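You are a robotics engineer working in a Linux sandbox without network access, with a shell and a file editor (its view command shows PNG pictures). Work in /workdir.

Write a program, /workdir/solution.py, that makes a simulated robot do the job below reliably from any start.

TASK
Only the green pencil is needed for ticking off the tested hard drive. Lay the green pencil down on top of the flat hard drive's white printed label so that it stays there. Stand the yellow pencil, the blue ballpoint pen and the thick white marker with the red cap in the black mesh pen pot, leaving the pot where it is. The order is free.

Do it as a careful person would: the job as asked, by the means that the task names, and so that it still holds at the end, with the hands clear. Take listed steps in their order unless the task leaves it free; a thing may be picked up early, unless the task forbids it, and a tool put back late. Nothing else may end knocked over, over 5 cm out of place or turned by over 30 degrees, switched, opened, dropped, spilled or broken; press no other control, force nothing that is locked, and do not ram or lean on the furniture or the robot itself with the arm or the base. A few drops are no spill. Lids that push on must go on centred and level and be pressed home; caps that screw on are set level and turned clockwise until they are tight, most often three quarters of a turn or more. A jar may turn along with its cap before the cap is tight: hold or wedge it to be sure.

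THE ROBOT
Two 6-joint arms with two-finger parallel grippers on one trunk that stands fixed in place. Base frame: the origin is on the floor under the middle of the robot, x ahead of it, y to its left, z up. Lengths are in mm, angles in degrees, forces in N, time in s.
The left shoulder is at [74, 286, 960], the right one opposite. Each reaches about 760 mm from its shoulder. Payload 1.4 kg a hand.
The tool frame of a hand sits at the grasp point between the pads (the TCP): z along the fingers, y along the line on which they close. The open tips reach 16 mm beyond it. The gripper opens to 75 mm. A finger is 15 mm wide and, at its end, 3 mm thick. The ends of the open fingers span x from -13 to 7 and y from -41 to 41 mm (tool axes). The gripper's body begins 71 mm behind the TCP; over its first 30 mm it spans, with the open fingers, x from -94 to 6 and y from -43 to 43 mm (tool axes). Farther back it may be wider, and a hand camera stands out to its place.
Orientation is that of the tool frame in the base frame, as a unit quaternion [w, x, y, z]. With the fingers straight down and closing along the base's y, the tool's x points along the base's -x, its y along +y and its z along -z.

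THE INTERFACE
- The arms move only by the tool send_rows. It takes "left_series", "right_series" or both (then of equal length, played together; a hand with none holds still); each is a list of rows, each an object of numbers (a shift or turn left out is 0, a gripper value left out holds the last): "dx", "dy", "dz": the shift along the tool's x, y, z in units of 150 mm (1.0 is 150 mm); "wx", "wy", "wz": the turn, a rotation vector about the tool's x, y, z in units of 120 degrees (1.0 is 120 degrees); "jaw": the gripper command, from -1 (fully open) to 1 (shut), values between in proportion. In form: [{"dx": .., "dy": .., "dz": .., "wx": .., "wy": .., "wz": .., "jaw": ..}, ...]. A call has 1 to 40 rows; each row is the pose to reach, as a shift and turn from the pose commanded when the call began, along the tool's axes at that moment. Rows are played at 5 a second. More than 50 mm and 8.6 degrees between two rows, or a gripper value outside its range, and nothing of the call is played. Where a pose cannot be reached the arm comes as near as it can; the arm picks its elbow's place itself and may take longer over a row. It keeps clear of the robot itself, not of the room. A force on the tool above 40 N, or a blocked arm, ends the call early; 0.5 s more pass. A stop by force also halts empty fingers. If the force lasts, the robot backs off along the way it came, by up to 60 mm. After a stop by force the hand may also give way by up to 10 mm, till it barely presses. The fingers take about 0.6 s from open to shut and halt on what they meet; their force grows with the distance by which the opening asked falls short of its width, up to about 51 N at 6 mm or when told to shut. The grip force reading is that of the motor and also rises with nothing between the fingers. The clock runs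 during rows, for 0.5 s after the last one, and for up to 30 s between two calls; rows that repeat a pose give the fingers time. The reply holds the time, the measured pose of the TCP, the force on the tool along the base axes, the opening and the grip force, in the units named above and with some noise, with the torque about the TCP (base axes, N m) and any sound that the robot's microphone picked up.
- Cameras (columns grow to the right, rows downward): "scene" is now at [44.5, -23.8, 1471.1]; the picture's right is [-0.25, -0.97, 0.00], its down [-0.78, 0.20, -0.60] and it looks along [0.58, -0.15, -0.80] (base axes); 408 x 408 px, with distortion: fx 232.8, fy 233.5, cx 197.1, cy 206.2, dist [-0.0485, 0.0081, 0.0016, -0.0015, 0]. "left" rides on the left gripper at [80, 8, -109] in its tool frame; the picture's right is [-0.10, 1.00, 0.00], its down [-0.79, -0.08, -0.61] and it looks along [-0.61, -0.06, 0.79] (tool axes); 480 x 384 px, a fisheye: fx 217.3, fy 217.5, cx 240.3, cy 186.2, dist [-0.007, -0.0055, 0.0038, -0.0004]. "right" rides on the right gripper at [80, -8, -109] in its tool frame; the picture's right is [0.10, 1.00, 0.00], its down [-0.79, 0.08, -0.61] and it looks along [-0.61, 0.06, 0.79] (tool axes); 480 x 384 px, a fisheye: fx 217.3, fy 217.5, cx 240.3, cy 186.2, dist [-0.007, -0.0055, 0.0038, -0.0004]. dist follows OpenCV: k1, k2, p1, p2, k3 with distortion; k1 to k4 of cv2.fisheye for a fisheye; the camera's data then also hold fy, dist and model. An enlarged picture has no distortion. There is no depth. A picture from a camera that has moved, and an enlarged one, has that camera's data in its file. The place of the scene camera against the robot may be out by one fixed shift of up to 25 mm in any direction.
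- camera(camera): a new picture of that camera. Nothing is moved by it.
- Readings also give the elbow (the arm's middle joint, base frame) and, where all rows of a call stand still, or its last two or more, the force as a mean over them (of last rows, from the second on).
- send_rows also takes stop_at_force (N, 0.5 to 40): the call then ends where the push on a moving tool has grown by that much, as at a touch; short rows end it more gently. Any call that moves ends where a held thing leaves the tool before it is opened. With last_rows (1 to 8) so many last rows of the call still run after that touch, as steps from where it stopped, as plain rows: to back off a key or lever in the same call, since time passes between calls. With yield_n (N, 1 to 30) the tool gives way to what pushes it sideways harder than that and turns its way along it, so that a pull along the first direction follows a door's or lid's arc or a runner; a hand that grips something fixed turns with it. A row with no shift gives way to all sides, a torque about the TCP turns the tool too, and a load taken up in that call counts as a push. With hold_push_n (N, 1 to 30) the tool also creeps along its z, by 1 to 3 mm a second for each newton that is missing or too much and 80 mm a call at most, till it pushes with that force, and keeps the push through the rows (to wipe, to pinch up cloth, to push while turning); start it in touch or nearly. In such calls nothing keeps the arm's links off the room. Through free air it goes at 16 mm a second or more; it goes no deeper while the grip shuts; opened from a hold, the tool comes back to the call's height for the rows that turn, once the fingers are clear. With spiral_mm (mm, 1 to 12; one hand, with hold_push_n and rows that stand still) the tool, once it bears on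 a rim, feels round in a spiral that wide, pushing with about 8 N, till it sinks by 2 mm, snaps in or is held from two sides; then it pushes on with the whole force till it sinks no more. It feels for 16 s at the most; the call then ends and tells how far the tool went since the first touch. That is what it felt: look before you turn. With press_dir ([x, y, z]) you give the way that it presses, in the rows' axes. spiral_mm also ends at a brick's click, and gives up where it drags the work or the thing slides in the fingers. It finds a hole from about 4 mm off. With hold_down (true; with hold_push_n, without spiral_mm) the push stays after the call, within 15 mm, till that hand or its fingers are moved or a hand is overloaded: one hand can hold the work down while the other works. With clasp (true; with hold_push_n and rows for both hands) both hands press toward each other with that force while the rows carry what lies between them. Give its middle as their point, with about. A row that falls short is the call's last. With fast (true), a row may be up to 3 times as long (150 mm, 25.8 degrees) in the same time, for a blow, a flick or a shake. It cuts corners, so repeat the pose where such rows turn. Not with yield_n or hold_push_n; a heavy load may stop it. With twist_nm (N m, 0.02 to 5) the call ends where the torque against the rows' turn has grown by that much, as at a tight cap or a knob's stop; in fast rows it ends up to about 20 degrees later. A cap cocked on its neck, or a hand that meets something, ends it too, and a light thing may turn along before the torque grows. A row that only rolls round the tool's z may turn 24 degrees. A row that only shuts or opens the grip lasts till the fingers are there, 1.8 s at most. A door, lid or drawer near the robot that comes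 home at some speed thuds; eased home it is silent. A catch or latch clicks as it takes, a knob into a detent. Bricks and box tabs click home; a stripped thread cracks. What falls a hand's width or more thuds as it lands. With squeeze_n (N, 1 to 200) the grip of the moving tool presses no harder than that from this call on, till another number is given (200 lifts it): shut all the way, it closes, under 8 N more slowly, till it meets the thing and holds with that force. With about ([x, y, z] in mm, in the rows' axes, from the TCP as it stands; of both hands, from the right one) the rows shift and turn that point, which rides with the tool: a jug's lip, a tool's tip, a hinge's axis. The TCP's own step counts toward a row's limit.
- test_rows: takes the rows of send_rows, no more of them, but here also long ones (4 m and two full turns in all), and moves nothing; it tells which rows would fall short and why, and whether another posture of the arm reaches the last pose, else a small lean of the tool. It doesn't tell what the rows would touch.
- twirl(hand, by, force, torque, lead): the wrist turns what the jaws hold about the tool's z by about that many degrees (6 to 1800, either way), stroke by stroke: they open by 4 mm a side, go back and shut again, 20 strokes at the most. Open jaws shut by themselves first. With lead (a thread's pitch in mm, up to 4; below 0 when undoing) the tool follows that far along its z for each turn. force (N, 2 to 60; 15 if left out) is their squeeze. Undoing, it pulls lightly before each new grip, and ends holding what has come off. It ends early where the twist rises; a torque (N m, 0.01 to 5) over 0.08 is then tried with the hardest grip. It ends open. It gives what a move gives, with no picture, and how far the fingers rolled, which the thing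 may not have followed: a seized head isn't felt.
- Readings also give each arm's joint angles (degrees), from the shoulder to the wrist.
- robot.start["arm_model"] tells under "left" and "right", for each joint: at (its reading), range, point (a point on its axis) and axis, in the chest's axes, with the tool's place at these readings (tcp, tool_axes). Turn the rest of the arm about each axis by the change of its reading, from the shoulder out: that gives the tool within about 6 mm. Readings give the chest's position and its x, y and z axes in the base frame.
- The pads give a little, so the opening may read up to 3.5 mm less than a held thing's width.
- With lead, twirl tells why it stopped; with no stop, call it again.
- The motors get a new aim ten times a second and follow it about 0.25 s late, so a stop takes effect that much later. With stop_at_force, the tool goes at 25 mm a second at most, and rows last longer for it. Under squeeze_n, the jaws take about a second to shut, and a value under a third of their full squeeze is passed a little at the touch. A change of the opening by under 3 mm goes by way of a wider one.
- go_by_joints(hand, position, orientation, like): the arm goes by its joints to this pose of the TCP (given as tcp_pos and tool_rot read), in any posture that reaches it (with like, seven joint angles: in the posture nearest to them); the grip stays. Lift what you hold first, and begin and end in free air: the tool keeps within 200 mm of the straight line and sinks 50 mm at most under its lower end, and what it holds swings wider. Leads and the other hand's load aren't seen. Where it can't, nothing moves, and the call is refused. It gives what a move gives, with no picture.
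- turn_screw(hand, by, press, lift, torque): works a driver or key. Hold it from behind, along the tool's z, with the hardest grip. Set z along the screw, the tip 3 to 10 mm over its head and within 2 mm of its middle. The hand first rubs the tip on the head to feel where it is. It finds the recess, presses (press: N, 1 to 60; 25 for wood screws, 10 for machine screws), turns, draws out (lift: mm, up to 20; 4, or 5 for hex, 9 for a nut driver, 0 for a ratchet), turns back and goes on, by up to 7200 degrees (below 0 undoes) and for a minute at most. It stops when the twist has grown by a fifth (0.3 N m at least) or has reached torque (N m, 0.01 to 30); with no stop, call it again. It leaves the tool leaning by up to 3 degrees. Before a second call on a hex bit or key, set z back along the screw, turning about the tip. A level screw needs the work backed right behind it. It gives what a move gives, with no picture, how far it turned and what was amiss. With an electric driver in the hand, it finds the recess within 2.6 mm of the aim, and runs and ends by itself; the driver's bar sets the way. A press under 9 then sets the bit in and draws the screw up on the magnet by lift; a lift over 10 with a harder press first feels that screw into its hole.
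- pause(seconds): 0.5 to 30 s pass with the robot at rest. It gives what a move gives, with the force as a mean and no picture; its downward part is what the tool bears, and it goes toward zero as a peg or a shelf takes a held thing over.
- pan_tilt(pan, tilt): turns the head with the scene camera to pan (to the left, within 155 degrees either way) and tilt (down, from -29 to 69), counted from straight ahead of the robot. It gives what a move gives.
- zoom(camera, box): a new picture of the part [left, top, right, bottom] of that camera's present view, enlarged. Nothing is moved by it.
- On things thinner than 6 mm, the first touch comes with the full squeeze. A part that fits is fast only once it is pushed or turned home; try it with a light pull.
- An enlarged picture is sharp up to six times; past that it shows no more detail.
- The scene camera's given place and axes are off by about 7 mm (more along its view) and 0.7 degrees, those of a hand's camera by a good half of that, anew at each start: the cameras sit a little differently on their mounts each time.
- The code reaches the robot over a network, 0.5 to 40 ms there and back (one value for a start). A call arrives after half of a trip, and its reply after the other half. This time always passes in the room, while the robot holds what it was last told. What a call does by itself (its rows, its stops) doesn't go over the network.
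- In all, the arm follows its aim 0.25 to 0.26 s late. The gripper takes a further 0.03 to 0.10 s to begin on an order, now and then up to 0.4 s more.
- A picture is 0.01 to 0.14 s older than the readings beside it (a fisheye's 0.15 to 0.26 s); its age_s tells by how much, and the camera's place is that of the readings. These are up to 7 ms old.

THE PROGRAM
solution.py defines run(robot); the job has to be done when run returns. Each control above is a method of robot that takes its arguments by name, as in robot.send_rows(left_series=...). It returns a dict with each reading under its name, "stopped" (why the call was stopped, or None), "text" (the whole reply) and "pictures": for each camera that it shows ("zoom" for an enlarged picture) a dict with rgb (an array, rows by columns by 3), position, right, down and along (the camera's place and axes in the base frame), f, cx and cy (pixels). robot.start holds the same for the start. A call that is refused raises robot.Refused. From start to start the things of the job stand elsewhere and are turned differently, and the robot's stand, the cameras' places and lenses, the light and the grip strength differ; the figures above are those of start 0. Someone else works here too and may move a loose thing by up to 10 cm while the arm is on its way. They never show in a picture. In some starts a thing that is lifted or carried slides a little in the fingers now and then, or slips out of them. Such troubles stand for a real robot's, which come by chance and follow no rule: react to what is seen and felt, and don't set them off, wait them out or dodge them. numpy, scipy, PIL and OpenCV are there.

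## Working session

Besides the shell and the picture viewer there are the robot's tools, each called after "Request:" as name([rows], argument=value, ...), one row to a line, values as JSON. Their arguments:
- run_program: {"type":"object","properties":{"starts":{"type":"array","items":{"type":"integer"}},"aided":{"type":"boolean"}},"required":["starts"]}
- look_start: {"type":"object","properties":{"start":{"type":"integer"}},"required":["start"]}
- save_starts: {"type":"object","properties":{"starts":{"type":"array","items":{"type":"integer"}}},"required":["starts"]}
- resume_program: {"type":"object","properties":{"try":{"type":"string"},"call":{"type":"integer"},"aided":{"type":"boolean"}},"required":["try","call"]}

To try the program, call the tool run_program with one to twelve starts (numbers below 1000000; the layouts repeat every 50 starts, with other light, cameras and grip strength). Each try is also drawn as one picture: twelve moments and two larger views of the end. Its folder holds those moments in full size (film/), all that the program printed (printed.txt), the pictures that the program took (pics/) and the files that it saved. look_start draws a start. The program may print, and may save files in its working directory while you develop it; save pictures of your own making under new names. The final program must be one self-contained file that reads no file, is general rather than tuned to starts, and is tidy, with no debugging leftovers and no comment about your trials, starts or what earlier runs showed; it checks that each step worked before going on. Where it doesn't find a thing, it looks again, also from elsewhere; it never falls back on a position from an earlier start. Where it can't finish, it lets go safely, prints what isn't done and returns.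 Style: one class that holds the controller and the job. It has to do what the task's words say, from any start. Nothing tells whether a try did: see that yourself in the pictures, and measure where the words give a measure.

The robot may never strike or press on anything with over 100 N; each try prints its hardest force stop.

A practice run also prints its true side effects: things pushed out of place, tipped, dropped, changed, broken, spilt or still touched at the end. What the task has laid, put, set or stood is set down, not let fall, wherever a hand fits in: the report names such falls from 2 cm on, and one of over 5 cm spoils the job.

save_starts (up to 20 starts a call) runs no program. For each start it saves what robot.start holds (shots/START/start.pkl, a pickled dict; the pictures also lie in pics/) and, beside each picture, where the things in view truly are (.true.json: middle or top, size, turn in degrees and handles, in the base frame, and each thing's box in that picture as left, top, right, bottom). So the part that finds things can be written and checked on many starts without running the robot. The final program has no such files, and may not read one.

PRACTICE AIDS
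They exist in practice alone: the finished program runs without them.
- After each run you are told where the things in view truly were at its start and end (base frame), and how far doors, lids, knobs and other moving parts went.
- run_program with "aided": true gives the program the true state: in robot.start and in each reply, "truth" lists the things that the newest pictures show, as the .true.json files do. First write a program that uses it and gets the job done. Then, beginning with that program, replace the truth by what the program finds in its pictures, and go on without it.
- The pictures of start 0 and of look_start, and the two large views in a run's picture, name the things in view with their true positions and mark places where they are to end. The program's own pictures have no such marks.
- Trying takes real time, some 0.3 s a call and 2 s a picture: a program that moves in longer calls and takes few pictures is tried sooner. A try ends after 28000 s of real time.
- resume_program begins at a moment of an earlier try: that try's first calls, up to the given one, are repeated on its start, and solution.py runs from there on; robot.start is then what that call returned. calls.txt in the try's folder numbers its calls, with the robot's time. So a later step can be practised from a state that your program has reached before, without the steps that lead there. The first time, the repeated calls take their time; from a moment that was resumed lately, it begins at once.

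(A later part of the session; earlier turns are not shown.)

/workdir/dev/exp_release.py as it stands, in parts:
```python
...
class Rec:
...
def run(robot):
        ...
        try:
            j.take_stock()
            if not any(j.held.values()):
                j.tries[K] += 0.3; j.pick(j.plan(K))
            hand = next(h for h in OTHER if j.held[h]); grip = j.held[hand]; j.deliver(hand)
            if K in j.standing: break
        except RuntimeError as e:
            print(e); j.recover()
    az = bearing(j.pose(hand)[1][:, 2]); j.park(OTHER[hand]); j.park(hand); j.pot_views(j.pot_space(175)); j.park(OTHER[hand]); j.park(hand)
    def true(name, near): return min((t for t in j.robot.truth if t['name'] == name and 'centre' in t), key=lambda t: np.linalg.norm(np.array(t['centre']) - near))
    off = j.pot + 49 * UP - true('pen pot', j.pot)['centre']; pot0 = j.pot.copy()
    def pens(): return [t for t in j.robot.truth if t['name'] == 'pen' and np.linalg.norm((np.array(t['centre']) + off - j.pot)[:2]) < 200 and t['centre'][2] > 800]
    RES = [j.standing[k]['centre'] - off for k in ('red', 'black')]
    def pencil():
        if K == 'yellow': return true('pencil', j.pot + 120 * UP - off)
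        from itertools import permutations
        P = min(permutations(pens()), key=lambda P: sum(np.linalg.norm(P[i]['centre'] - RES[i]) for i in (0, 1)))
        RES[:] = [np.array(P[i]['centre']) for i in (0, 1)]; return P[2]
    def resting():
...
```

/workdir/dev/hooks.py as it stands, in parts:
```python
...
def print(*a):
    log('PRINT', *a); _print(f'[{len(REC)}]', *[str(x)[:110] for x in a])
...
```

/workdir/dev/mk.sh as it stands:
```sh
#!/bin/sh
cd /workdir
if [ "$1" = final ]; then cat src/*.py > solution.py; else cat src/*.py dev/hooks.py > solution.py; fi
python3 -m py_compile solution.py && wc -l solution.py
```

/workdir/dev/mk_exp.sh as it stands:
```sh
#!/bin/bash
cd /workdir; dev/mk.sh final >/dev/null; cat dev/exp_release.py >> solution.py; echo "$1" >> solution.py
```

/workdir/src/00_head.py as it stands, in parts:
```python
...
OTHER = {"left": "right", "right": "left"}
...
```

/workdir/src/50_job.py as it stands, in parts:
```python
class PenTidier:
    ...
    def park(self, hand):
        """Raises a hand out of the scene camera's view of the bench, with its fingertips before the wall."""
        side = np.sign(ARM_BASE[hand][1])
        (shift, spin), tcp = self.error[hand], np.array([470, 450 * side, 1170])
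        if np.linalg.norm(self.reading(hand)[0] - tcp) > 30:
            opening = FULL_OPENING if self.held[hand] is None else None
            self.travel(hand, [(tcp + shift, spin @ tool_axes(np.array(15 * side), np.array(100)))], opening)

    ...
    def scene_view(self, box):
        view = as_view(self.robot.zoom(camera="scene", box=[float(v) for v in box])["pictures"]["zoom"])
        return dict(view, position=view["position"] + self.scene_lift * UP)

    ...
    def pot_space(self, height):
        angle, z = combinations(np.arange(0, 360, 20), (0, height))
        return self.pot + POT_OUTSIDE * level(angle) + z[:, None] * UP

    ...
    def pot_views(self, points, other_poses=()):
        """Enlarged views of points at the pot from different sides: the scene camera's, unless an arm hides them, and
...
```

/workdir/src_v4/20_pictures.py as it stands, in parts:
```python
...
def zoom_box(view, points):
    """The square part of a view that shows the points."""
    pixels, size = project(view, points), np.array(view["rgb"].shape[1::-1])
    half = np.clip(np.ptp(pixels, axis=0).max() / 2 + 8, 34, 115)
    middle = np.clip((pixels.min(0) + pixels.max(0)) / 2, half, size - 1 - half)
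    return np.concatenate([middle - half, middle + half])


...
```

Request:
run_program(starts=[16,21,25,10,17,29,26,2], aided=true)

```text
start 16: the program crashed; ended at 214 s after 127 calls; force stops 0; side effects: none; picture: runs/025_start16/film.png
truly, at the start (base frame, mm): pencil middle [396.0, -130.0, 764.0], turned 130.0 degrees; hard drive middle [544.0, -200.0, 764.0], turned -178.0 degrees; pencil middle [410.0, 94.0, 764.0], turned 58.0 degrees; pot of pens top [525.0, 192.0, 764.0], turned 89.0 degrees; pen middle [547.0, -79.0, 765.0], turned -101.0 degrees; marker pen middle [472.0, 323.0, 769.0], turned -108.0 degrees; pen middle [500.0, 179.0, 835.0], turned 25.0 degrees; pen middle [549.0, 207.0, 835.0], turned -151.0 degrees; pen pot middle [525.0, 192.0, 809.0], turned 89.0 degrees; memory module middle [646.0, 212.0, 765.0], turned -90.0 degrees; rechargeable cell middle [666.0, -86.0, 767.0], turned -82.0 degrees; antistatic tray middle [665.0, 210.0, 767.0], turned -90.0 degrees; rechargeable cell middle [678.0, -119.0, 767.0], turned -113.0 degrees; memory module middle [684.0, 206.0, 765.0], turned -90.0 degrees; green circuit board middle [666.0, 348.0, 765.0], turned -71.0 degrees; cleaning swab middle [635.0, 462.0, 763.0], turned -87.0 degrees
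truly, at the end (base frame, mm): pencil middle [396.0, -130.0, 764.0], turned 130.0 degrees; hard drive middle [544.0, -200.0, 764.0], turned -178.0 degrees; pencil middle [553.0, 179.0, 848.0], turned -26.0 degrees; pot of pens top [525.0, 192.0, 764.0], turned 89.0 degrees; pen middle [547.0, -79.0, 765.0], turned -101.0 degrees; marker pen middle [472.0, 323.0, 769.0], turned -108.0 degrees; pen middle [550.0, 207.0, 834.0], turned -151.0 degrees; pen middle [500.0, 179.0, 835.0], turned 25.0 degrees; solder reel middle [588.0, -568.0, 793.0], turned -90.0 degrees; cleaning swab middle [635.0, 462.0, 763.0], turned -87.0 degrees; flux remover beaker middle [735.0, 452.0, 823.0], turned -90.0 degrees; laptop fan wheel middle [449.0, -654.0, 785.0], turned to 0.0 degrees (shut 0.0, open 360.0); dust brush middle [624.0, -392.0, 765.0], turned 90.0 degrees
truly, parts that move: battery lock slider slides from 0 (shut) to 3 (open) mm: 0 at the start, 0 to 0 on the way, 0 at the end; laptop fan wheel turns from 0 (shut) to 360 (open) degrees: 0 at the start, 0 to 0 on the way, 0 at the end; first control key slides from 0 (shut) to 3 (open) mm: -0 at the start, -0 to -0 on the way, -0 at the end; menu key slides from 0 (shut) to 3 (open) mm: -0 at the start, -0 to -0 on the way, -0 at the end; caddy screw turns from 0 (shut) to 720 (open) degrees: 0 at the start, 0 to 0 on the way, 0 at the end; memory test key slides from 0 (shut) to 2 (open) mm: -0 at the start, -0 to -0 on the way, -0 at the end; second contact spring slides from 0 (shut) to 2 (open) mm: -0 at the start, -0 to -0 on the way, -0 at the end; caddy screw turns from 0 (shut) to 720 (open) degrees: 0 at the start, 0 to 0 on the way, 0 at the end
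Traceback (most recent call last):
  File "solution.py", line 1537, in run
    off = j.pot + 49 * UP - true('pen pot', j.pot)['centre']; pot0 = j.pot.copy()
                            ~~~~^^^^^^^^^^^^^^^^^^
  File "solution.py", line 1536, in true
    def true(name, near): return min((t for t in j.robot.truth if t['name'] == name and 'centre' in t), key=lambda t: np.linalg.norm(np.array(t['centre']) - near))
                                 ~~~^^^^^^^^^^^^^^^^^^^^^^^^^^^^^^^^^^^^^^^^^^^^^^^^^^^^^^^^^^^^^^^^^^^^^^^^^^^^^^^^^^^^^^^^^^^^^^^^^^^^^^^^^^^^^^^^^^^^^^^^^^^^^^^
ValueError: min() iterable argument is empty

start 21: the program crashed; ended at 205 s after 129 calls; force stops 0; side effects: none; picture: runs/025_start21/film.png
truly, at the start (base frame, mm): pencil middle [378.0, -218.0, 764.0], turned -66.0 degrees; hard drive middle [520.0, -232.0, 764.0], turned 85.0 degrees; pencil middle [376.0, 126.0, 764.0], turned -91.0 degrees; pot of pens top [580.0, 36.0, 764.0], turned 109.0 degrees; pen middle [462.0, -68.0, 765.0], turned 100.0 degrees; marker pen middle [459.0, 202.0, 769.0], turned -90.0 degrees; pen middle [561.0, 15.0, 835.0], turned 45.0 degrees; pen middle [598.0, 58.0, 835.0], turned -131.0 degrees; pen pot middle [580.0, 36.0, 809.0], turned 109.0 degrees; memory module middle [646.0, 212.0, 765.0], turned -90.0 degrees; antistatic tray middle [665.0, 210.0, 767.0], turned -90.0 degrees; memory module middle [684.0, 206.0, 765.0], turned -90.0 degrees
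truly, at the end (base frame, mm): pencil middle [378.0, -218.0, 764.0], turned -66.0 degrees; hard drive middle [520.0, -232.0, 764.0], turned 85.0 degrees; pencil middle [610.0, 36.0, 848.0], turned 8.0 degrees; pot of pens top [580.0, 36.0, 764.0], turned 109.0 degrees; pen middle [462.0, -68.0, 765.0], turned 100.0 degrees; marker pen middle [459.0, 202.0, 769.0], turned -90.0 degrees; cleaning swab middle [635.0, 462.0, 763.0], turned -87.0 degrees; flux remover beaker middle [735.0, 452.0, 823.0], turned -90.0 degrees; green circuit board middle [666.0, 348.0, 765.0], turned -71.0 degrees; solder reel middle [588.0, -568.0, 793.0], turned -90.0 degrees; laptop fan wheel middle [449.0, -654.0, 785.0], turned to 0.0 degrees (shut 0.0, open 360.0)
truly, parts that move: battery lock slider slides from 0 (shut) to 3 (open) mm: 0 at the start, 0 to 0 on the way, 0 at the end; laptop fan wheel turns from 0 (shut) to 360 (open) degrees: 0 at the start, 0 to 0 on the way, 0 at the end; caddy screw turns from 0 (shut) to 720 (open) degrees: 0 at the start, 0 to 0 on the way, 0 at the end; memory test key slides from 0 (shut) to 2 (open) mm: -0 at the start, -0 to -0 on the way, -0 at the end; first contact spring slides from 0 (shut) to 2 (open) mm: -0 at the start, -0 to -0 on the way, -0 at the end; second contact spring slides from 0 (shut) to 2 (open) mm: -0 at the start, -0 to -0 on the way, -0 at the end; brass wool slides from 0 (shut) to 11 (open) mm: -0 at the start, -0 to -0 on the way, -0 at the end; drive dock switch turns from -12 (shut) to 12 (open) degrees: -12 at the start, -12 to -12 on the way, -12 at the end
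Traceback (most recent call last):
  File "solution.py", line 1537, in run
    off = j.pot + 49 * UP - true('pen pot', j.pot)['centre']; pot0 = j.pot.copy()
                            ~~~~^^^^^^^^^^^^^^^^^^
  File "solution.py", line 1536, in true
    def true(name, near): return min((t for t in j.robot.truth if t['name'] == name and 'centre' in t), key=lambda t: np.linalg.norm(np.array(t['centre']) - near))
                                 ~~~^^^^^^^^^^^^^^^^^^^^^^^^^^^^^^^^^^^^^^^^^^^^^^^^^^^^^^^^^^^^^^^^^^^^^^^^^^^^^^^^^^^^^^^^^^^^^^^^^^^^^^^^^^^^^^^^^^^^^^^^^^^^^^^
ValueError: min() iterable argument is empty

start 25: the program crashed; ended at 227 s after 145 calls; force stops 0; side effects: none; picture: runs/025_start25/film.png
truly, at the start (base frame, mm): pencil middle [451.0, -283.0, 764.0], turned 122.0 degrees; hard drive middle [498.0, -156.0, 764.0], turned -177.0 degrees; pencil middle [412.0, 56.0, 764.0], turned -79.0 degrees; pot of pens top [531.0, 80.0, 764.0], turned -46.0 degrees; pen middle [583.0, -51.0, 765.0], turned -170.0 degrees; marker pen middle [433.0, 295.0, 769.0], turned 170.0 degrees; pen middle [540.0, 107.0, 835.0], turned -110.0 degrees; pen middle [524.0, 52.0, 835.0], turned 74.0 degrees; pen pot middle [531.0, 80.0, 809.0], turned -46.0 degrees; memory module middle [646.0, 162.0, 765.0], turned -90.0 degrees; antistatic tray middle [665.0, 160.0, 767.0], turned -90.0 degrees; rechargeable cell middle [666.0, -136.0, 767.0], turned -82.0 degrees; memory module middle [684.0, 156.0, 765.0], turned -90.0 degrees; rechargeable cell middle [678.0, -169.0, 767.0], turned -113.0 degrees; green circuit board middle [666.0, 298.0, 765.0], turned -71.0 degrees; cleaning swab middle [635.0, 412.0, 763.0], turned -87.0 degrees
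truly, at the end (base frame, mm): pencil middle [451.0, -283.0, 764.0], turned 122.0 degrees; hard drive middle [498.0, -156.0, 764.0], turned -177.0 degrees; pencil middle [412.0, 56.0, 764.0], turned -79.0 degrees; pot of pens top [531.0, 80.0, 764.0], turned -46.0 degrees; pen middle [550.0, 91.0, 832.0], turned -154.0 degrees; marker pen middle [433.0, 295.0, 769.0], turned 170.0 degrees; dust brush middle [624.0, -442.0, 765.0], turned 90.0 degrees; solder reel middle [588.0, -618.0, 793.0], turned -90.0 degrees; blue power board middle [680.0, -380.0, 779.0], turned -90.0 degrees; board holder middle [680.0, -380.0, 770.0], turned -90.0 degrees
truly, parts that move: first control key slides from 0 (shut) to 3 (open) mm: -0 at the start, -0 to -0 on the way, -0 at the end; menu key slides from 0 (shut) to 3 (open) mm: -0 at the start, -0 to -0 on the way, -0 at the end; battery lock slider slides from 0 (shut) to 3 (open) mm: 0 at the start, 0 to 0 on the way, 0 at the end; alt key slides from 0 (shut) to 3 (open) mm: -0 at the start, -0 to -0 on the way, -0 at the end; first shift key slides from 0 (shut) to 3 (open) mm: -0 at the start, -0 to -0 on the way, -0 at the end; backslash key slides from 0 (shut) to 3 (open) mm: -0 at the start, -0 to -0 on the way, -0 at the end; memory test key slides from 0 (shut) to 2 (open) mm: -0 at the start, -0 to -0 on the way, -0 at the end; second contact spring slides from 0 (shut) to 2 (open) mm: -0 at the start, -0 to -0 on the way, -0 at the end
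Traceback (most recent call last):
  File "solution.py", line 1537, in run
    off = j.pot + 49 * UP - true('pen pot', j.pot)['centre']; pot0 = j.pot.copy()
                            ~~~~^^^^^^^^^^^^^^^^^^
  File "solution.py", line 1536, in true
    def true(name, near): return min((t for t in j.robot.truth if t['name'] == name and 'centre' in t), key=lambda t: np.linalg.norm(np.array(t['centre']) - near))
                                 ~~~^^^^^^^^^^^^^^^^^^^^^^^^^^^^^^^^^^^^^^^^^^^^^^^^^^^^^^^^^^^^^^^^^^^^^^^^^^^^^^^^^^^^^^^^^^^^^^^^^^^^^^^^^^^^^^^^^^^^^^^^^^^^^^^
ValueError: min() iterable argument is empty

start 10: the program crashed; ended at 211 s after 128 calls; force stops 0; side effects: none; picture: runs/025_start10/film.png
truly, at the start (base frame, mm): pencil middle [480.0, -126.0, 764.0], turned 79.0 degrees; hard drive middle [616.0, -177.0, 764.0], turned -59.0 degrees; pencil middle [582.0, 78.0, 764.0], turned -13.0 degrees; pot of pens top [605.0, -20.0, 764.0], turned 114.0 degrees; pen middle [430.0, -32.0, 765.0], turned 80.0 degrees; marker pen middle [479.0, 313.0, 769.0], turned 165.0 degrees; pen middle [621.0, 4.0, 835.0], turned -126.0 degrees; pen middle [588.0, -42.0, 835.0], turned 50.0 degrees; pen pot middle [605.0, -20.0, 809.0], turned 114.0 degrees; laptop fan wheel middle [499.0, -654.0, 785.0], turned to 0.0 degrees (shut 0.0, open 360.0); memory module middle [696.0, 212.0, 765.0], turned -90.0 degrees; antistatic tray middle [715.0, 210.0, 767.0], turned -90.0 degrees; memory module middle [734.0, 206.0, 765.0], turned -90.0 degrees; green circuit board middle [716.0, 348.0, 765.0], turned -71.0 degrees
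truly, at the end (base frame, mm): pencil middle [480.0, -126.0, 764.0], turned 79.0 degrees; hard drive middle [616.0, -177.0, 764.0], turned -59.0 degrees; pencil middle [582.0, 78.0, 764.0], turned -13.0 degrees; pot of pens top [605.0, -20.0, 764.0], turned 114.0 degrees; pen middle [617.0, -42.0, 833.0], turned 115.0 degrees; marker pen middle [479.0, 313.0, 769.0], turned 165.0 degrees; solder reel middle [638.0, -568.0, 793.0], turned -90.0 degrees; laptop fan wheel middle [499.0, -654.0, 785.0], turned to 0.0 degrees (shut 0.0, open 360.0)
truly, parts that move: laptop fan wheel turns from 0 (shut) to 360 (open) degrees: 0 at the start, 0 to 0 on the way, 0 at the end; battery lock slider slides from 0 (shut) to 3 (open) mm: 0 at the start, 0 to 0 on the way, 0 at the end; caddy screw turns from 0 (shut) to 720 (open) degrees: 0 at the start, 0 to 0 on the way, 0 at the end; first contact spring slides from 0 (shut) to 2 (open) mm: -0 at the start, -0 to -0 on the way, -0 at the end; second contact spring slides from 0 (shut) to 2 (open) mm: -0 at the start, -0 to -0 on the way, -0 at the end; memory test key slides from 0 (shut) to 2 (open) mm: -0 at the start, -0 to -0 on the way, -0 at the end; brass wool slides from 0 (shut) to 11 (open) mm: -0 at the start, -0 to -0 on the way, -0 at the end; first control key slides from 0 (shut) to 3 (open) mm: -0 at the start, -0 to -0 on the way, -0 at the end
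Traceback (most recent call last):
  File "solution.py", line 1537, in run
    off = j.pot + 49 * UP - true('pen pot', j.pot)['centre']; pot0 = j.pot.copy()
                            ~~~~^^^^^^^^^^^^^^^^^^
  File "solution.py", line 1536, in true
    def true(name, near): return min((t for t in j.robot.truth if t['name'] == name and 'centre' in t), key=lambda t: np.linalg.norm(np.array(t['centre']) - near))
                                 ~~~^^^^^^^^^^^^^^^^^^^^^^^^^^^^^^^^^^^^^^^^^^^^^^^^^^^^^^^^^^^^^^^^^^^^^^^^^^^^^^^^^^^^^^^^^^^^^^^^^^^^^^^^^^^^^^^^^^^^^^^^^^^^^^^
ValueError: min() iterable argument is empty

start 17: the program crashed; ended at 218 s after 133 calls; force stops 0; side effects: none; picture: runs/025_start17/film.png
truly, at the start (base frame, mm): pencil middle [498.0, -254.0, 764.0], turned -152.0 degrees; hard drive middle [612.0, -74.0, 764.0], turned 158.0 degrees; pencil middle [469.0, 113.0, 764.0], turned 91.0 degrees; pot of pens top [549.0, 102.0, 764.0], turned -97.0 degrees; pen middle [502.0, -27.0, 765.0], turned 85.0 degrees; marker pen middle [497.0, 284.0, 769.0], turned -74.0 degrees; pen middle [523.0, 89.0, 835.0], turned 23.0 degrees; pen middle [575.0, 112.0, 835.0], turned -161.0 degrees; pen pot middle [549.0, 102.0, 809.0], turned -97.0 degrees; laptop fan wheel middle [499.0, -654.0, 785.0], turned to 0.0 degrees (shut 0.0, open 360.0); memory module middle [696.0, 212.0, 765.0], turned -90.0 degrees; antistatic tray middle [715.0, 210.0, 767.0], turned -90.0 degrees; memory module middle [734.0, 206.0, 765.0], turned -90.0 degrees; solder reel middle [638.0, -568.0, 793.0], turned -90.0 degrees
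truly, at the end (base frame, mm): pencil middle [498.0, -254.0, 764.0], turned -152.0 degrees; hard drive middle [612.0, -74.0, 764.0], turned 158.0 degrees; pencil middle [469.0, 113.0, 764.0], turned 91.0 degrees; pot of pens top [549.0, 102.0, 764.0], turned -97.0 degrees; pen middle [543.0, 81.0, 831.0], turned 76.0 degrees; marker pen middle [497.0, 284.0, 769.0], turned -74.0 degrees
truly, parts that move: laptop fan wheel turns from 0 (shut) to 360 (open) degrees: 0 at the start, 0 to 0 on the way, 0 at the end; battery lock slider slides from 0 (shut) to 3 (open) mm: 0 at the start, 0 to 0 on the way, 0 at the end; memory test key slides from 0 (shut) to 2 (open) mm: -0 at the start, -0 to -0 on the way, -0 at the end; brass wool slides from 0 (shut) to 11 (open) mm: -0 at the start, -0 to -0 on the way, -0 at the end; second contact spring slides from 0 (shut) to 2 (open) mm: -0 at the start, -0 to -0 on the way, -0 at the end; first contact spring slides from 0 (shut) to 2 (open) mm: -0 at the start, -0 to -0 on the way, -0 at the end; drive dock switch turns from -12 (shut) to 12 (open) degrees: -12 at the start, -12 to -12 on the way, -12 at the end
Traceback (most recent call last):
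  File "solution.py", line 1537, in run
    off = j.pot + 49 * UP - true('pen pot', j.pot)['centre']; pot0 = j.pot.copy()
                            ~~~~^^^^^^^^^^^^^^^^^^
  File "solution.py", line 1536, in true
    def true(name, near): return min((t for t in j.robot.truth if t['name'] == name and 'centre' in t), key=lambda t: np.linalg.norm(np.array(t['centre']) - near))
                                 ~~~^^^^^^^^^^^^^^^^^^^^^^^^^^^^^^^^^^^^^^^^^^^^^^^^^^^^^^^^^^^^^^^^^^^^^^^^^^^^^^^^^^^^^^^^^^^^^^^^^^^^^^^^^^^^^^^^^^^^^^^^^^^^^^^
ValueError: min() iterable argument is empty

start 29: the program crashed; ended at 202 s after 129 calls; force stops 0; side effects: none; picture: runs/025_start29/film.png
truly, at the start (base frame, mm): pencil middle [390.0, -355.0, 764.0], turned -77.0 degrees; hard drive middle [547.0, -265.0, 764.0], turned -119.0 degrees; pencil middle [412.0, 79.0, 764.0], turned 67.0 degrees; pot of pens top [543.0, 23.0, 764.0], turned -56.0 degrees; pen middle [515.0, -140.0, 765.0], turned -153.0 degrees; marker pen middle [541.0, 296.0, 769.0], turned -120.0 degrees; pen middle [531.0, -3.0, 835.0], turned 64.0 degrees; pen middle [556.0, 48.0, 835.0], turned -120.0 degrees; pen pot middle [543.0, 23.0, 809.0], turned -56.0 degrees; rechargeable cell middle [666.0, -136.0, 767.0], turned -82.0 degrees; rechargeable cell middle [678.0, -169.0, 767.0], turned -113.0 degrees; memory module middle [646.0, 162.0, 765.0], turned -90.0 degrees; antistatic tray middle [665.0, 160.0, 767.0], turned -90.0 degrees; iron cord middle [720.0, -255.0, 771.0]; memory module middle [684.0, 156.0, 765.0], turned -90.0 degrees; dust brush middle [624.0, -442.0, 765.0], turned 90.0 degrees
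truly, at the end (base frame, mm): pencil middle [390.0, -355.0, 764.0], turned -77.0 degrees; hard drive middle [547.0, -265.0, 764.0], turned -119.0 degrees; pencil middle [412.0, 79.0, 764.0], turned 67.0 degrees; pot of pens top [543.0, 23.0, 764.0], turned -56.0 degrees; pen middle [565.0, 30.0, 832.0], turned -162.0 degrees; marker pen middle [541.0, 296.0, 769.0], turned -120.0 degrees; dust brush middle [624.0, -442.0, 765.0], turned 90.0 degrees; solder reel middle [588.0, -618.0, 793.0], turned -90.0 degrees; blue power board middle [680.0, -380.0, 779.0], turned -90.0 degrees; board holder middle [680.0, -380.0, 770.0], turned -90.0 degrees; cleaning swab middle [635.0, 412.0, 763.0], turned -87.0 degrees; flux remover beaker middle [735.0, 402.0, 823.0], turned -90.0 degrees; laptop fan wheel middle [449.0, -704.0, 785.0], turned to 0.0 degrees (shut 0.0, open 360.0)
truly, parts that move: first control key slides from 0 (shut) to 3 (open) mm: -0 at the start, -0 to -0 on the way, -0 at the end; menu key slides from 0 (shut) to 3 (open) mm: -0 at the start, -0 to -0 on the way, -0 at the end; first shift key slides from 0 (shut) to 3 (open) mm: -0 at the start, -0 to -0 on the way, -0 at the end; alt key slides from 0 (shut) to 3 (open) mm: -0 at the start, -0 to -0 on the way, -0 at the end; battery lock slider slides from 0 (shut) to 3 (open) mm: 0 at the start, 0 to 0 on the way, 0 at the end; backslash key slides from 0 (shut) to 3 (open) mm: -0 at the start, -0 to -0 on the way, -0 at the end; memory test key slides from 0 (shut) to 2 (open) mm: -0 at the start, -0 to -0 on the way, -0 at the end; first contact spring slides from 0 (shut) to 2 (open) mm: -0 at the start, -0 to -0 on the way, -0 at the end
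Traceback (most recent call last):
  File "solution.py", line 1537, in run
    off = j.pot + 49 * UP - true('pen pot', j.pot)['centre']; pot0 = j.pot.copy()
                            ~~~~^^^^^^^^^^^^^^^^^^
  File "solution.py", line 1536, in true
    def true(name, near): return min((t for t in j.robot.truth if t['name'] == name and 'centre' in t), key=lambda t: np.linalg.norm(np.array(t['centre']) - near))
                                 ~~~^^^^^^^^^^^^^^^^^^^^^^^^^^^^^^^^^^^^^^^^^^^^^^^^^^^^^^^^^^^^^^^^^^^^^^^^^^^^^^^^^^^^^^^^^^^^^^^^^^^^^^^^^^^^^^^^^^^^^^^^^^^^^^^
ValueError: min() iterable argument is empty

start 26: the program crashed; ended at 221 s after 135 calls; force stops 0; side effects: none; picture: runs/025_start26/film.png
truly, at the start (base frame, mm): pencil middle [497.0, -325.0, 764.0], turned -4.0 degrees; hard drive middle [548.0, -237.0, 764.0], turned -164.0 degrees; pencil middle [434.0, 31.0, 764.0], turned -82.0 degrees; pot of pens top [525.0, 49.0, 764.0], turned -73.0 degrees; pen middle [566.0, -70.0, 765.0], turned 169.0 degrees; marker pen middle [536.0, 301.0, 769.0], turned -156.0 degrees; pen middle [506.0, 27.0, 835.0], turned 47.0 degrees; pen middle [545.0, 69.0, 835.0], turned -137.0 degrees; pen pot middle [525.0, 49.0, 809.0], turned -73.0 degrees; laptop fan wheel middle [499.0, -704.0, 785.0], turned to 0.0 degrees (shut 0.0, open 360.0)
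truly, at the end (base frame, mm): pencil middle [497.0, -325.0, 764.0], turned -4.0 degrees; hard drive middle [548.0, -237.0, 764.0], turned -164.0 degrees; pencil middle [497.0, 50.0, 846.0], turned 176.0 degrees; pot of pens top [525.0, 49.0, 764.0], turned -73.0 degrees; pen middle [566.0, -70.0, 765.0], turned 169.0 degrees; marker pen middle [536.0, 301.0, 769.0], turned -156.0 degrees; dust brush middle [674.0, -442.0, 765.0], turned 90.0 degrees; solder reel middle [638.0, -618.0, 793.0], turned -90.0 degrees
truly, parts that move: laptop fan wheel turns from 0 (shut) to 360 (open) degrees: 0 at the start, 0 to 0 on the way, 0 at the end; memory test key slides from 0 (shut) to 2 (open) mm: -0 at the start, -0 to -0 on the way, -0 at the end; first contact spring slides from 0 (shut) to 2 (open) mm: -0 at the start, -0 to -0 on the way, -0 at the end; second contact spring slides from 0 (shut) to 2 (open) mm: -0 at the start, -0 to -0 on the way, -0 at the end
Traceback (most recent call last):
  File "solution.py", line 1537, in run
    off = j.pot + 49 * UP - true('pen pot', j.pot)['centre']; pot0 = j.pot.copy()
                            ~~~~^^^^^^^^^^^^^^^^^^
  File "solution.py", line 1536, in true
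    def true(name, near): return min((t for t in j.robot.truth if t['name'] == name and 'centre' in t), key=lambda t: np.linalg.norm(np.array(t['centre']) - near))
                                 ~~~^^^^^^^^^^^^^^^^^^^^^^^^^^^^^^^^^^^^^^^^^^^^^^^^^^^^^^^^^^^^^^^^^^^^^^^^^^^^^^^^^^^^^^^^^^^^^^^^^^^^^^^^^^^^^^^^^^^^^^^^^^^^^^^
ValueError: min() iterable argument is empty

start 2: the program crashed; ended at 144 s after 85 calls; force stops 0; side effects: none; picture: runs/025_start2/film.png
truly, at the start (base frame, mm): pencil middle [593.0, -284.0, 764.0], turned 35.0 degrees; hard drive middle [667.0, -122.0, 764.0], turned 87.0 degrees; pencil middle [498.0, 81.0, 764.0], turned 92.0 degrees; pot of pens top [642.0, 224.0, 764.0], turned 126.0 degrees; pen middle [585.0, -22.0, 765.0], turned 104.0 degrees; marker pen middle [497.0, 256.0, 769.0], turned -35.0 degrees; pen middle [630.0, 199.0, 835.0], turned 62.0 degrees; pen pot middle [642.0, 224.0, 809.0], turned 126.0 degrees; pen middle [653.0, 251.0, 835.0], turned -114.0 degrees; laptop fan wheel middle [549.0, -655.0, 785.0], turned to 0.0 degrees (shut 0.0, open 360.0)
truly, at the end (base frame, mm): pencil middle [593.0, -284.0, 764.0], turned 35.0 degrees; hard drive middle [667.0, -122.0, 764.0], turned 87.0 degrees; pencil middle [613.0, 215.0, 849.0], turned -163.0 degrees; pot of pens top [642.0, 224.0, 764.0], turned 126.0 degrees; pen middle [585.0, -22.0, 765.0], turned 104.0 degrees; marker pen middle [497.0, 256.0, 769.0], turned -35.0 degrees; pen middle [653.0, 251.0, 835.0], turned -115.0 degrees; pen middle [630.0, 199.0, 835.0], turned 62.0 degrees; laptop fan wheel middle [549.0, -655.0, 785.0], turned to 0.0 degrees (shut 0.0, open 360.0)
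truly, parts that move: laptop fan wheel turns from 0 (shut) to 360 (open) degrees: 0 at the start, 0 to 0 on the way, 0 at the end; battery lock slider slides from 0 (shut) to 3 (open) mm: 0 at the start, 0 to 0 on the way, 0 at the end; first contact spring slides from 0 (shut) to 2 (open) mm: -0 at the start, -0 to -0 on the way, -0 at the end; second contact spring slides from 0 (shut) to 2 (open) mm: -0 at the start, -0 to -0 on the way, -0 at the end; memory test key slides from 0 (shut) to 2 (open) mm: -0 at the start, -0 to -0 on the way, -0 at the end
Traceback (most recent call last):
  File "solution.py", line 1537, in run
    off = j.pot + 49 * UP - true('pen pot', j.pot)['centre']; pot0 = j.pot.copy()
                            ~~~~^^^^^^^^^^^^^^^^^^
  File "solution.py", line 1536, in true
    def true(name, near): return min((t for t in j.robot.truth if t['name'] == name and 'centre' in t), key=lambda t: np.linalg.norm(np.array(t['centre']) - near))
                                 ~~~^^^^^^^^^^^^^^^^^^^^^^^^^^^^^^^^^^^^^^^^^^^^^^^^^^^^^^^^^^^^^^^^^^^^^^^^^^^^^^^^^^^^^^^^^^^^^^^^^^^^^^^^^^^^^^^^^^^^^^^^^^^^^^^
ValueError: min() iterable argument is empty
```

```bash
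cd /workdir && python - <<'EOF'
s=open('dev/exp_release.py').read()
s=s.replace("j.pot_views(j.pot_space(175)); j.park(OTHER[hand]); j.park(hand)","j.robot.camera(camera='scene')\n    if K == 'blue': j.scene_view(zoom_box(j.scene, j.pot_space(175)))\n    if not any(t['name'] == 'pen pot' for t in j.robot.truth) or K not in j.standing: print('no pot'); return")
s=s.replace("    RES = [j.standing[k]['centre'] - off for k in ('red', 'black')]","    RES = sorted([np.array(t['centre']) for t in pens()], key=lambda c: np.linalg.norm(c + off - j.standing[K]['centre']))[1:]")
s=s.replace("for i in (0, 1)))","for i in range(len(RES))))").replace("for i in (0, 1)]; return P[2]","for i in range(len(RES))]; return P[-1]")
open('dev/exp_release.py','w').write(s)
EOF
sed -n 24,45p dev/exp_release.py | cut -c1-220; dev/mk_exp.sh "END_SHARE=0.15; BLUE_SHARE=0.45; BUDGET=900; ALL_FACTORS=dict(yellow=dict(foot=(17,19,21,23),gap=(4,6,8),slack=(3,8),depth=(12,)),blue=dict(foot=(2,6,10,14,18),gap=(4,7),slack=(3,8),depth=(11,)))"
```

```text
            print(e); j.recover()
    az = bearing(j.pose(hand)[1][:, 2]); j.park(OTHER[hand]); j.park(hand); j.robot.camera(camera='scene')
    if K == 'blue': j.scene_view(zoom_box(j.scene, j.pot_space(175)))
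    if not any(t['name'] == 'pen pot' for t in j.robot.truth) or K not in j.standing: print('no pot'); return
    def true(name, near): return min((t for t in j.robot.truth if t['name'] == name and 'centre' in t), key=lambda t: np.linalg.norm(np.array(t['centre']) - near))
    off = j.pot + 49 * UP - true('pen pot', j.pot)['centre']; pot0 = j.pot.copy()
    def pens(): return [t for t in j.robot.truth if t['name'] == 'pen' and np.linalg.norm((np.array(t['centre']) + off - j.pot)[:2]) < 200 and t['centre'][2] > 800]
    RES = sorted([np.array(t['centre']) for t in pens()], key=lambda c: np.linalg.norm(c + off - j.standing[K]['centre']))[1:]
    def pencil():
        if K == 'yellow': return true('pencil', j.pot + 120 * UP - off)
        from itertools import permutations
        P = min(permutations(pens()), key=lambda P: sum(np.linalg.norm(P[i]['centre'] - RES[i]) for i in range(len(RES))))
        RES[:] = [np.array(P[i]['centre']) for i in range(len(RES))]; return P[-1]
    def resting():
        t = pencil(); th = np.radians(np.arange(2, 40, 0.25)); top = 764 + L * np.cos(th) + 4.7 * np.sin(th)
        th = th[np.argmin((top - t['foot_top_z'][1]) ** 2 + (764 + L / 2 * np.cos(th) - t['centre'][2]) ** 2 + 0.3 * ((np.degrees(th) - guess) / 4) ** 2 * (t['centre'][2] > LOW))]
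        up = np.cos(th) * UP - grip['end'] * np.sin(th) * level(np.array(t['yaw']))
        return np.array(t['centre']) + off, up
    guess = 10; out = []; t0 = time.time(); grip0 = dict(grip)
    pitch = np.arcsin(grip['direction'][2] * grip['end']); station = abs(PENS[K]['grips'][grip['end'] == -1] - L / 2)
    red = bearing(j.standing['red']['centre'] - j.pot)
    end = grip['end']
```

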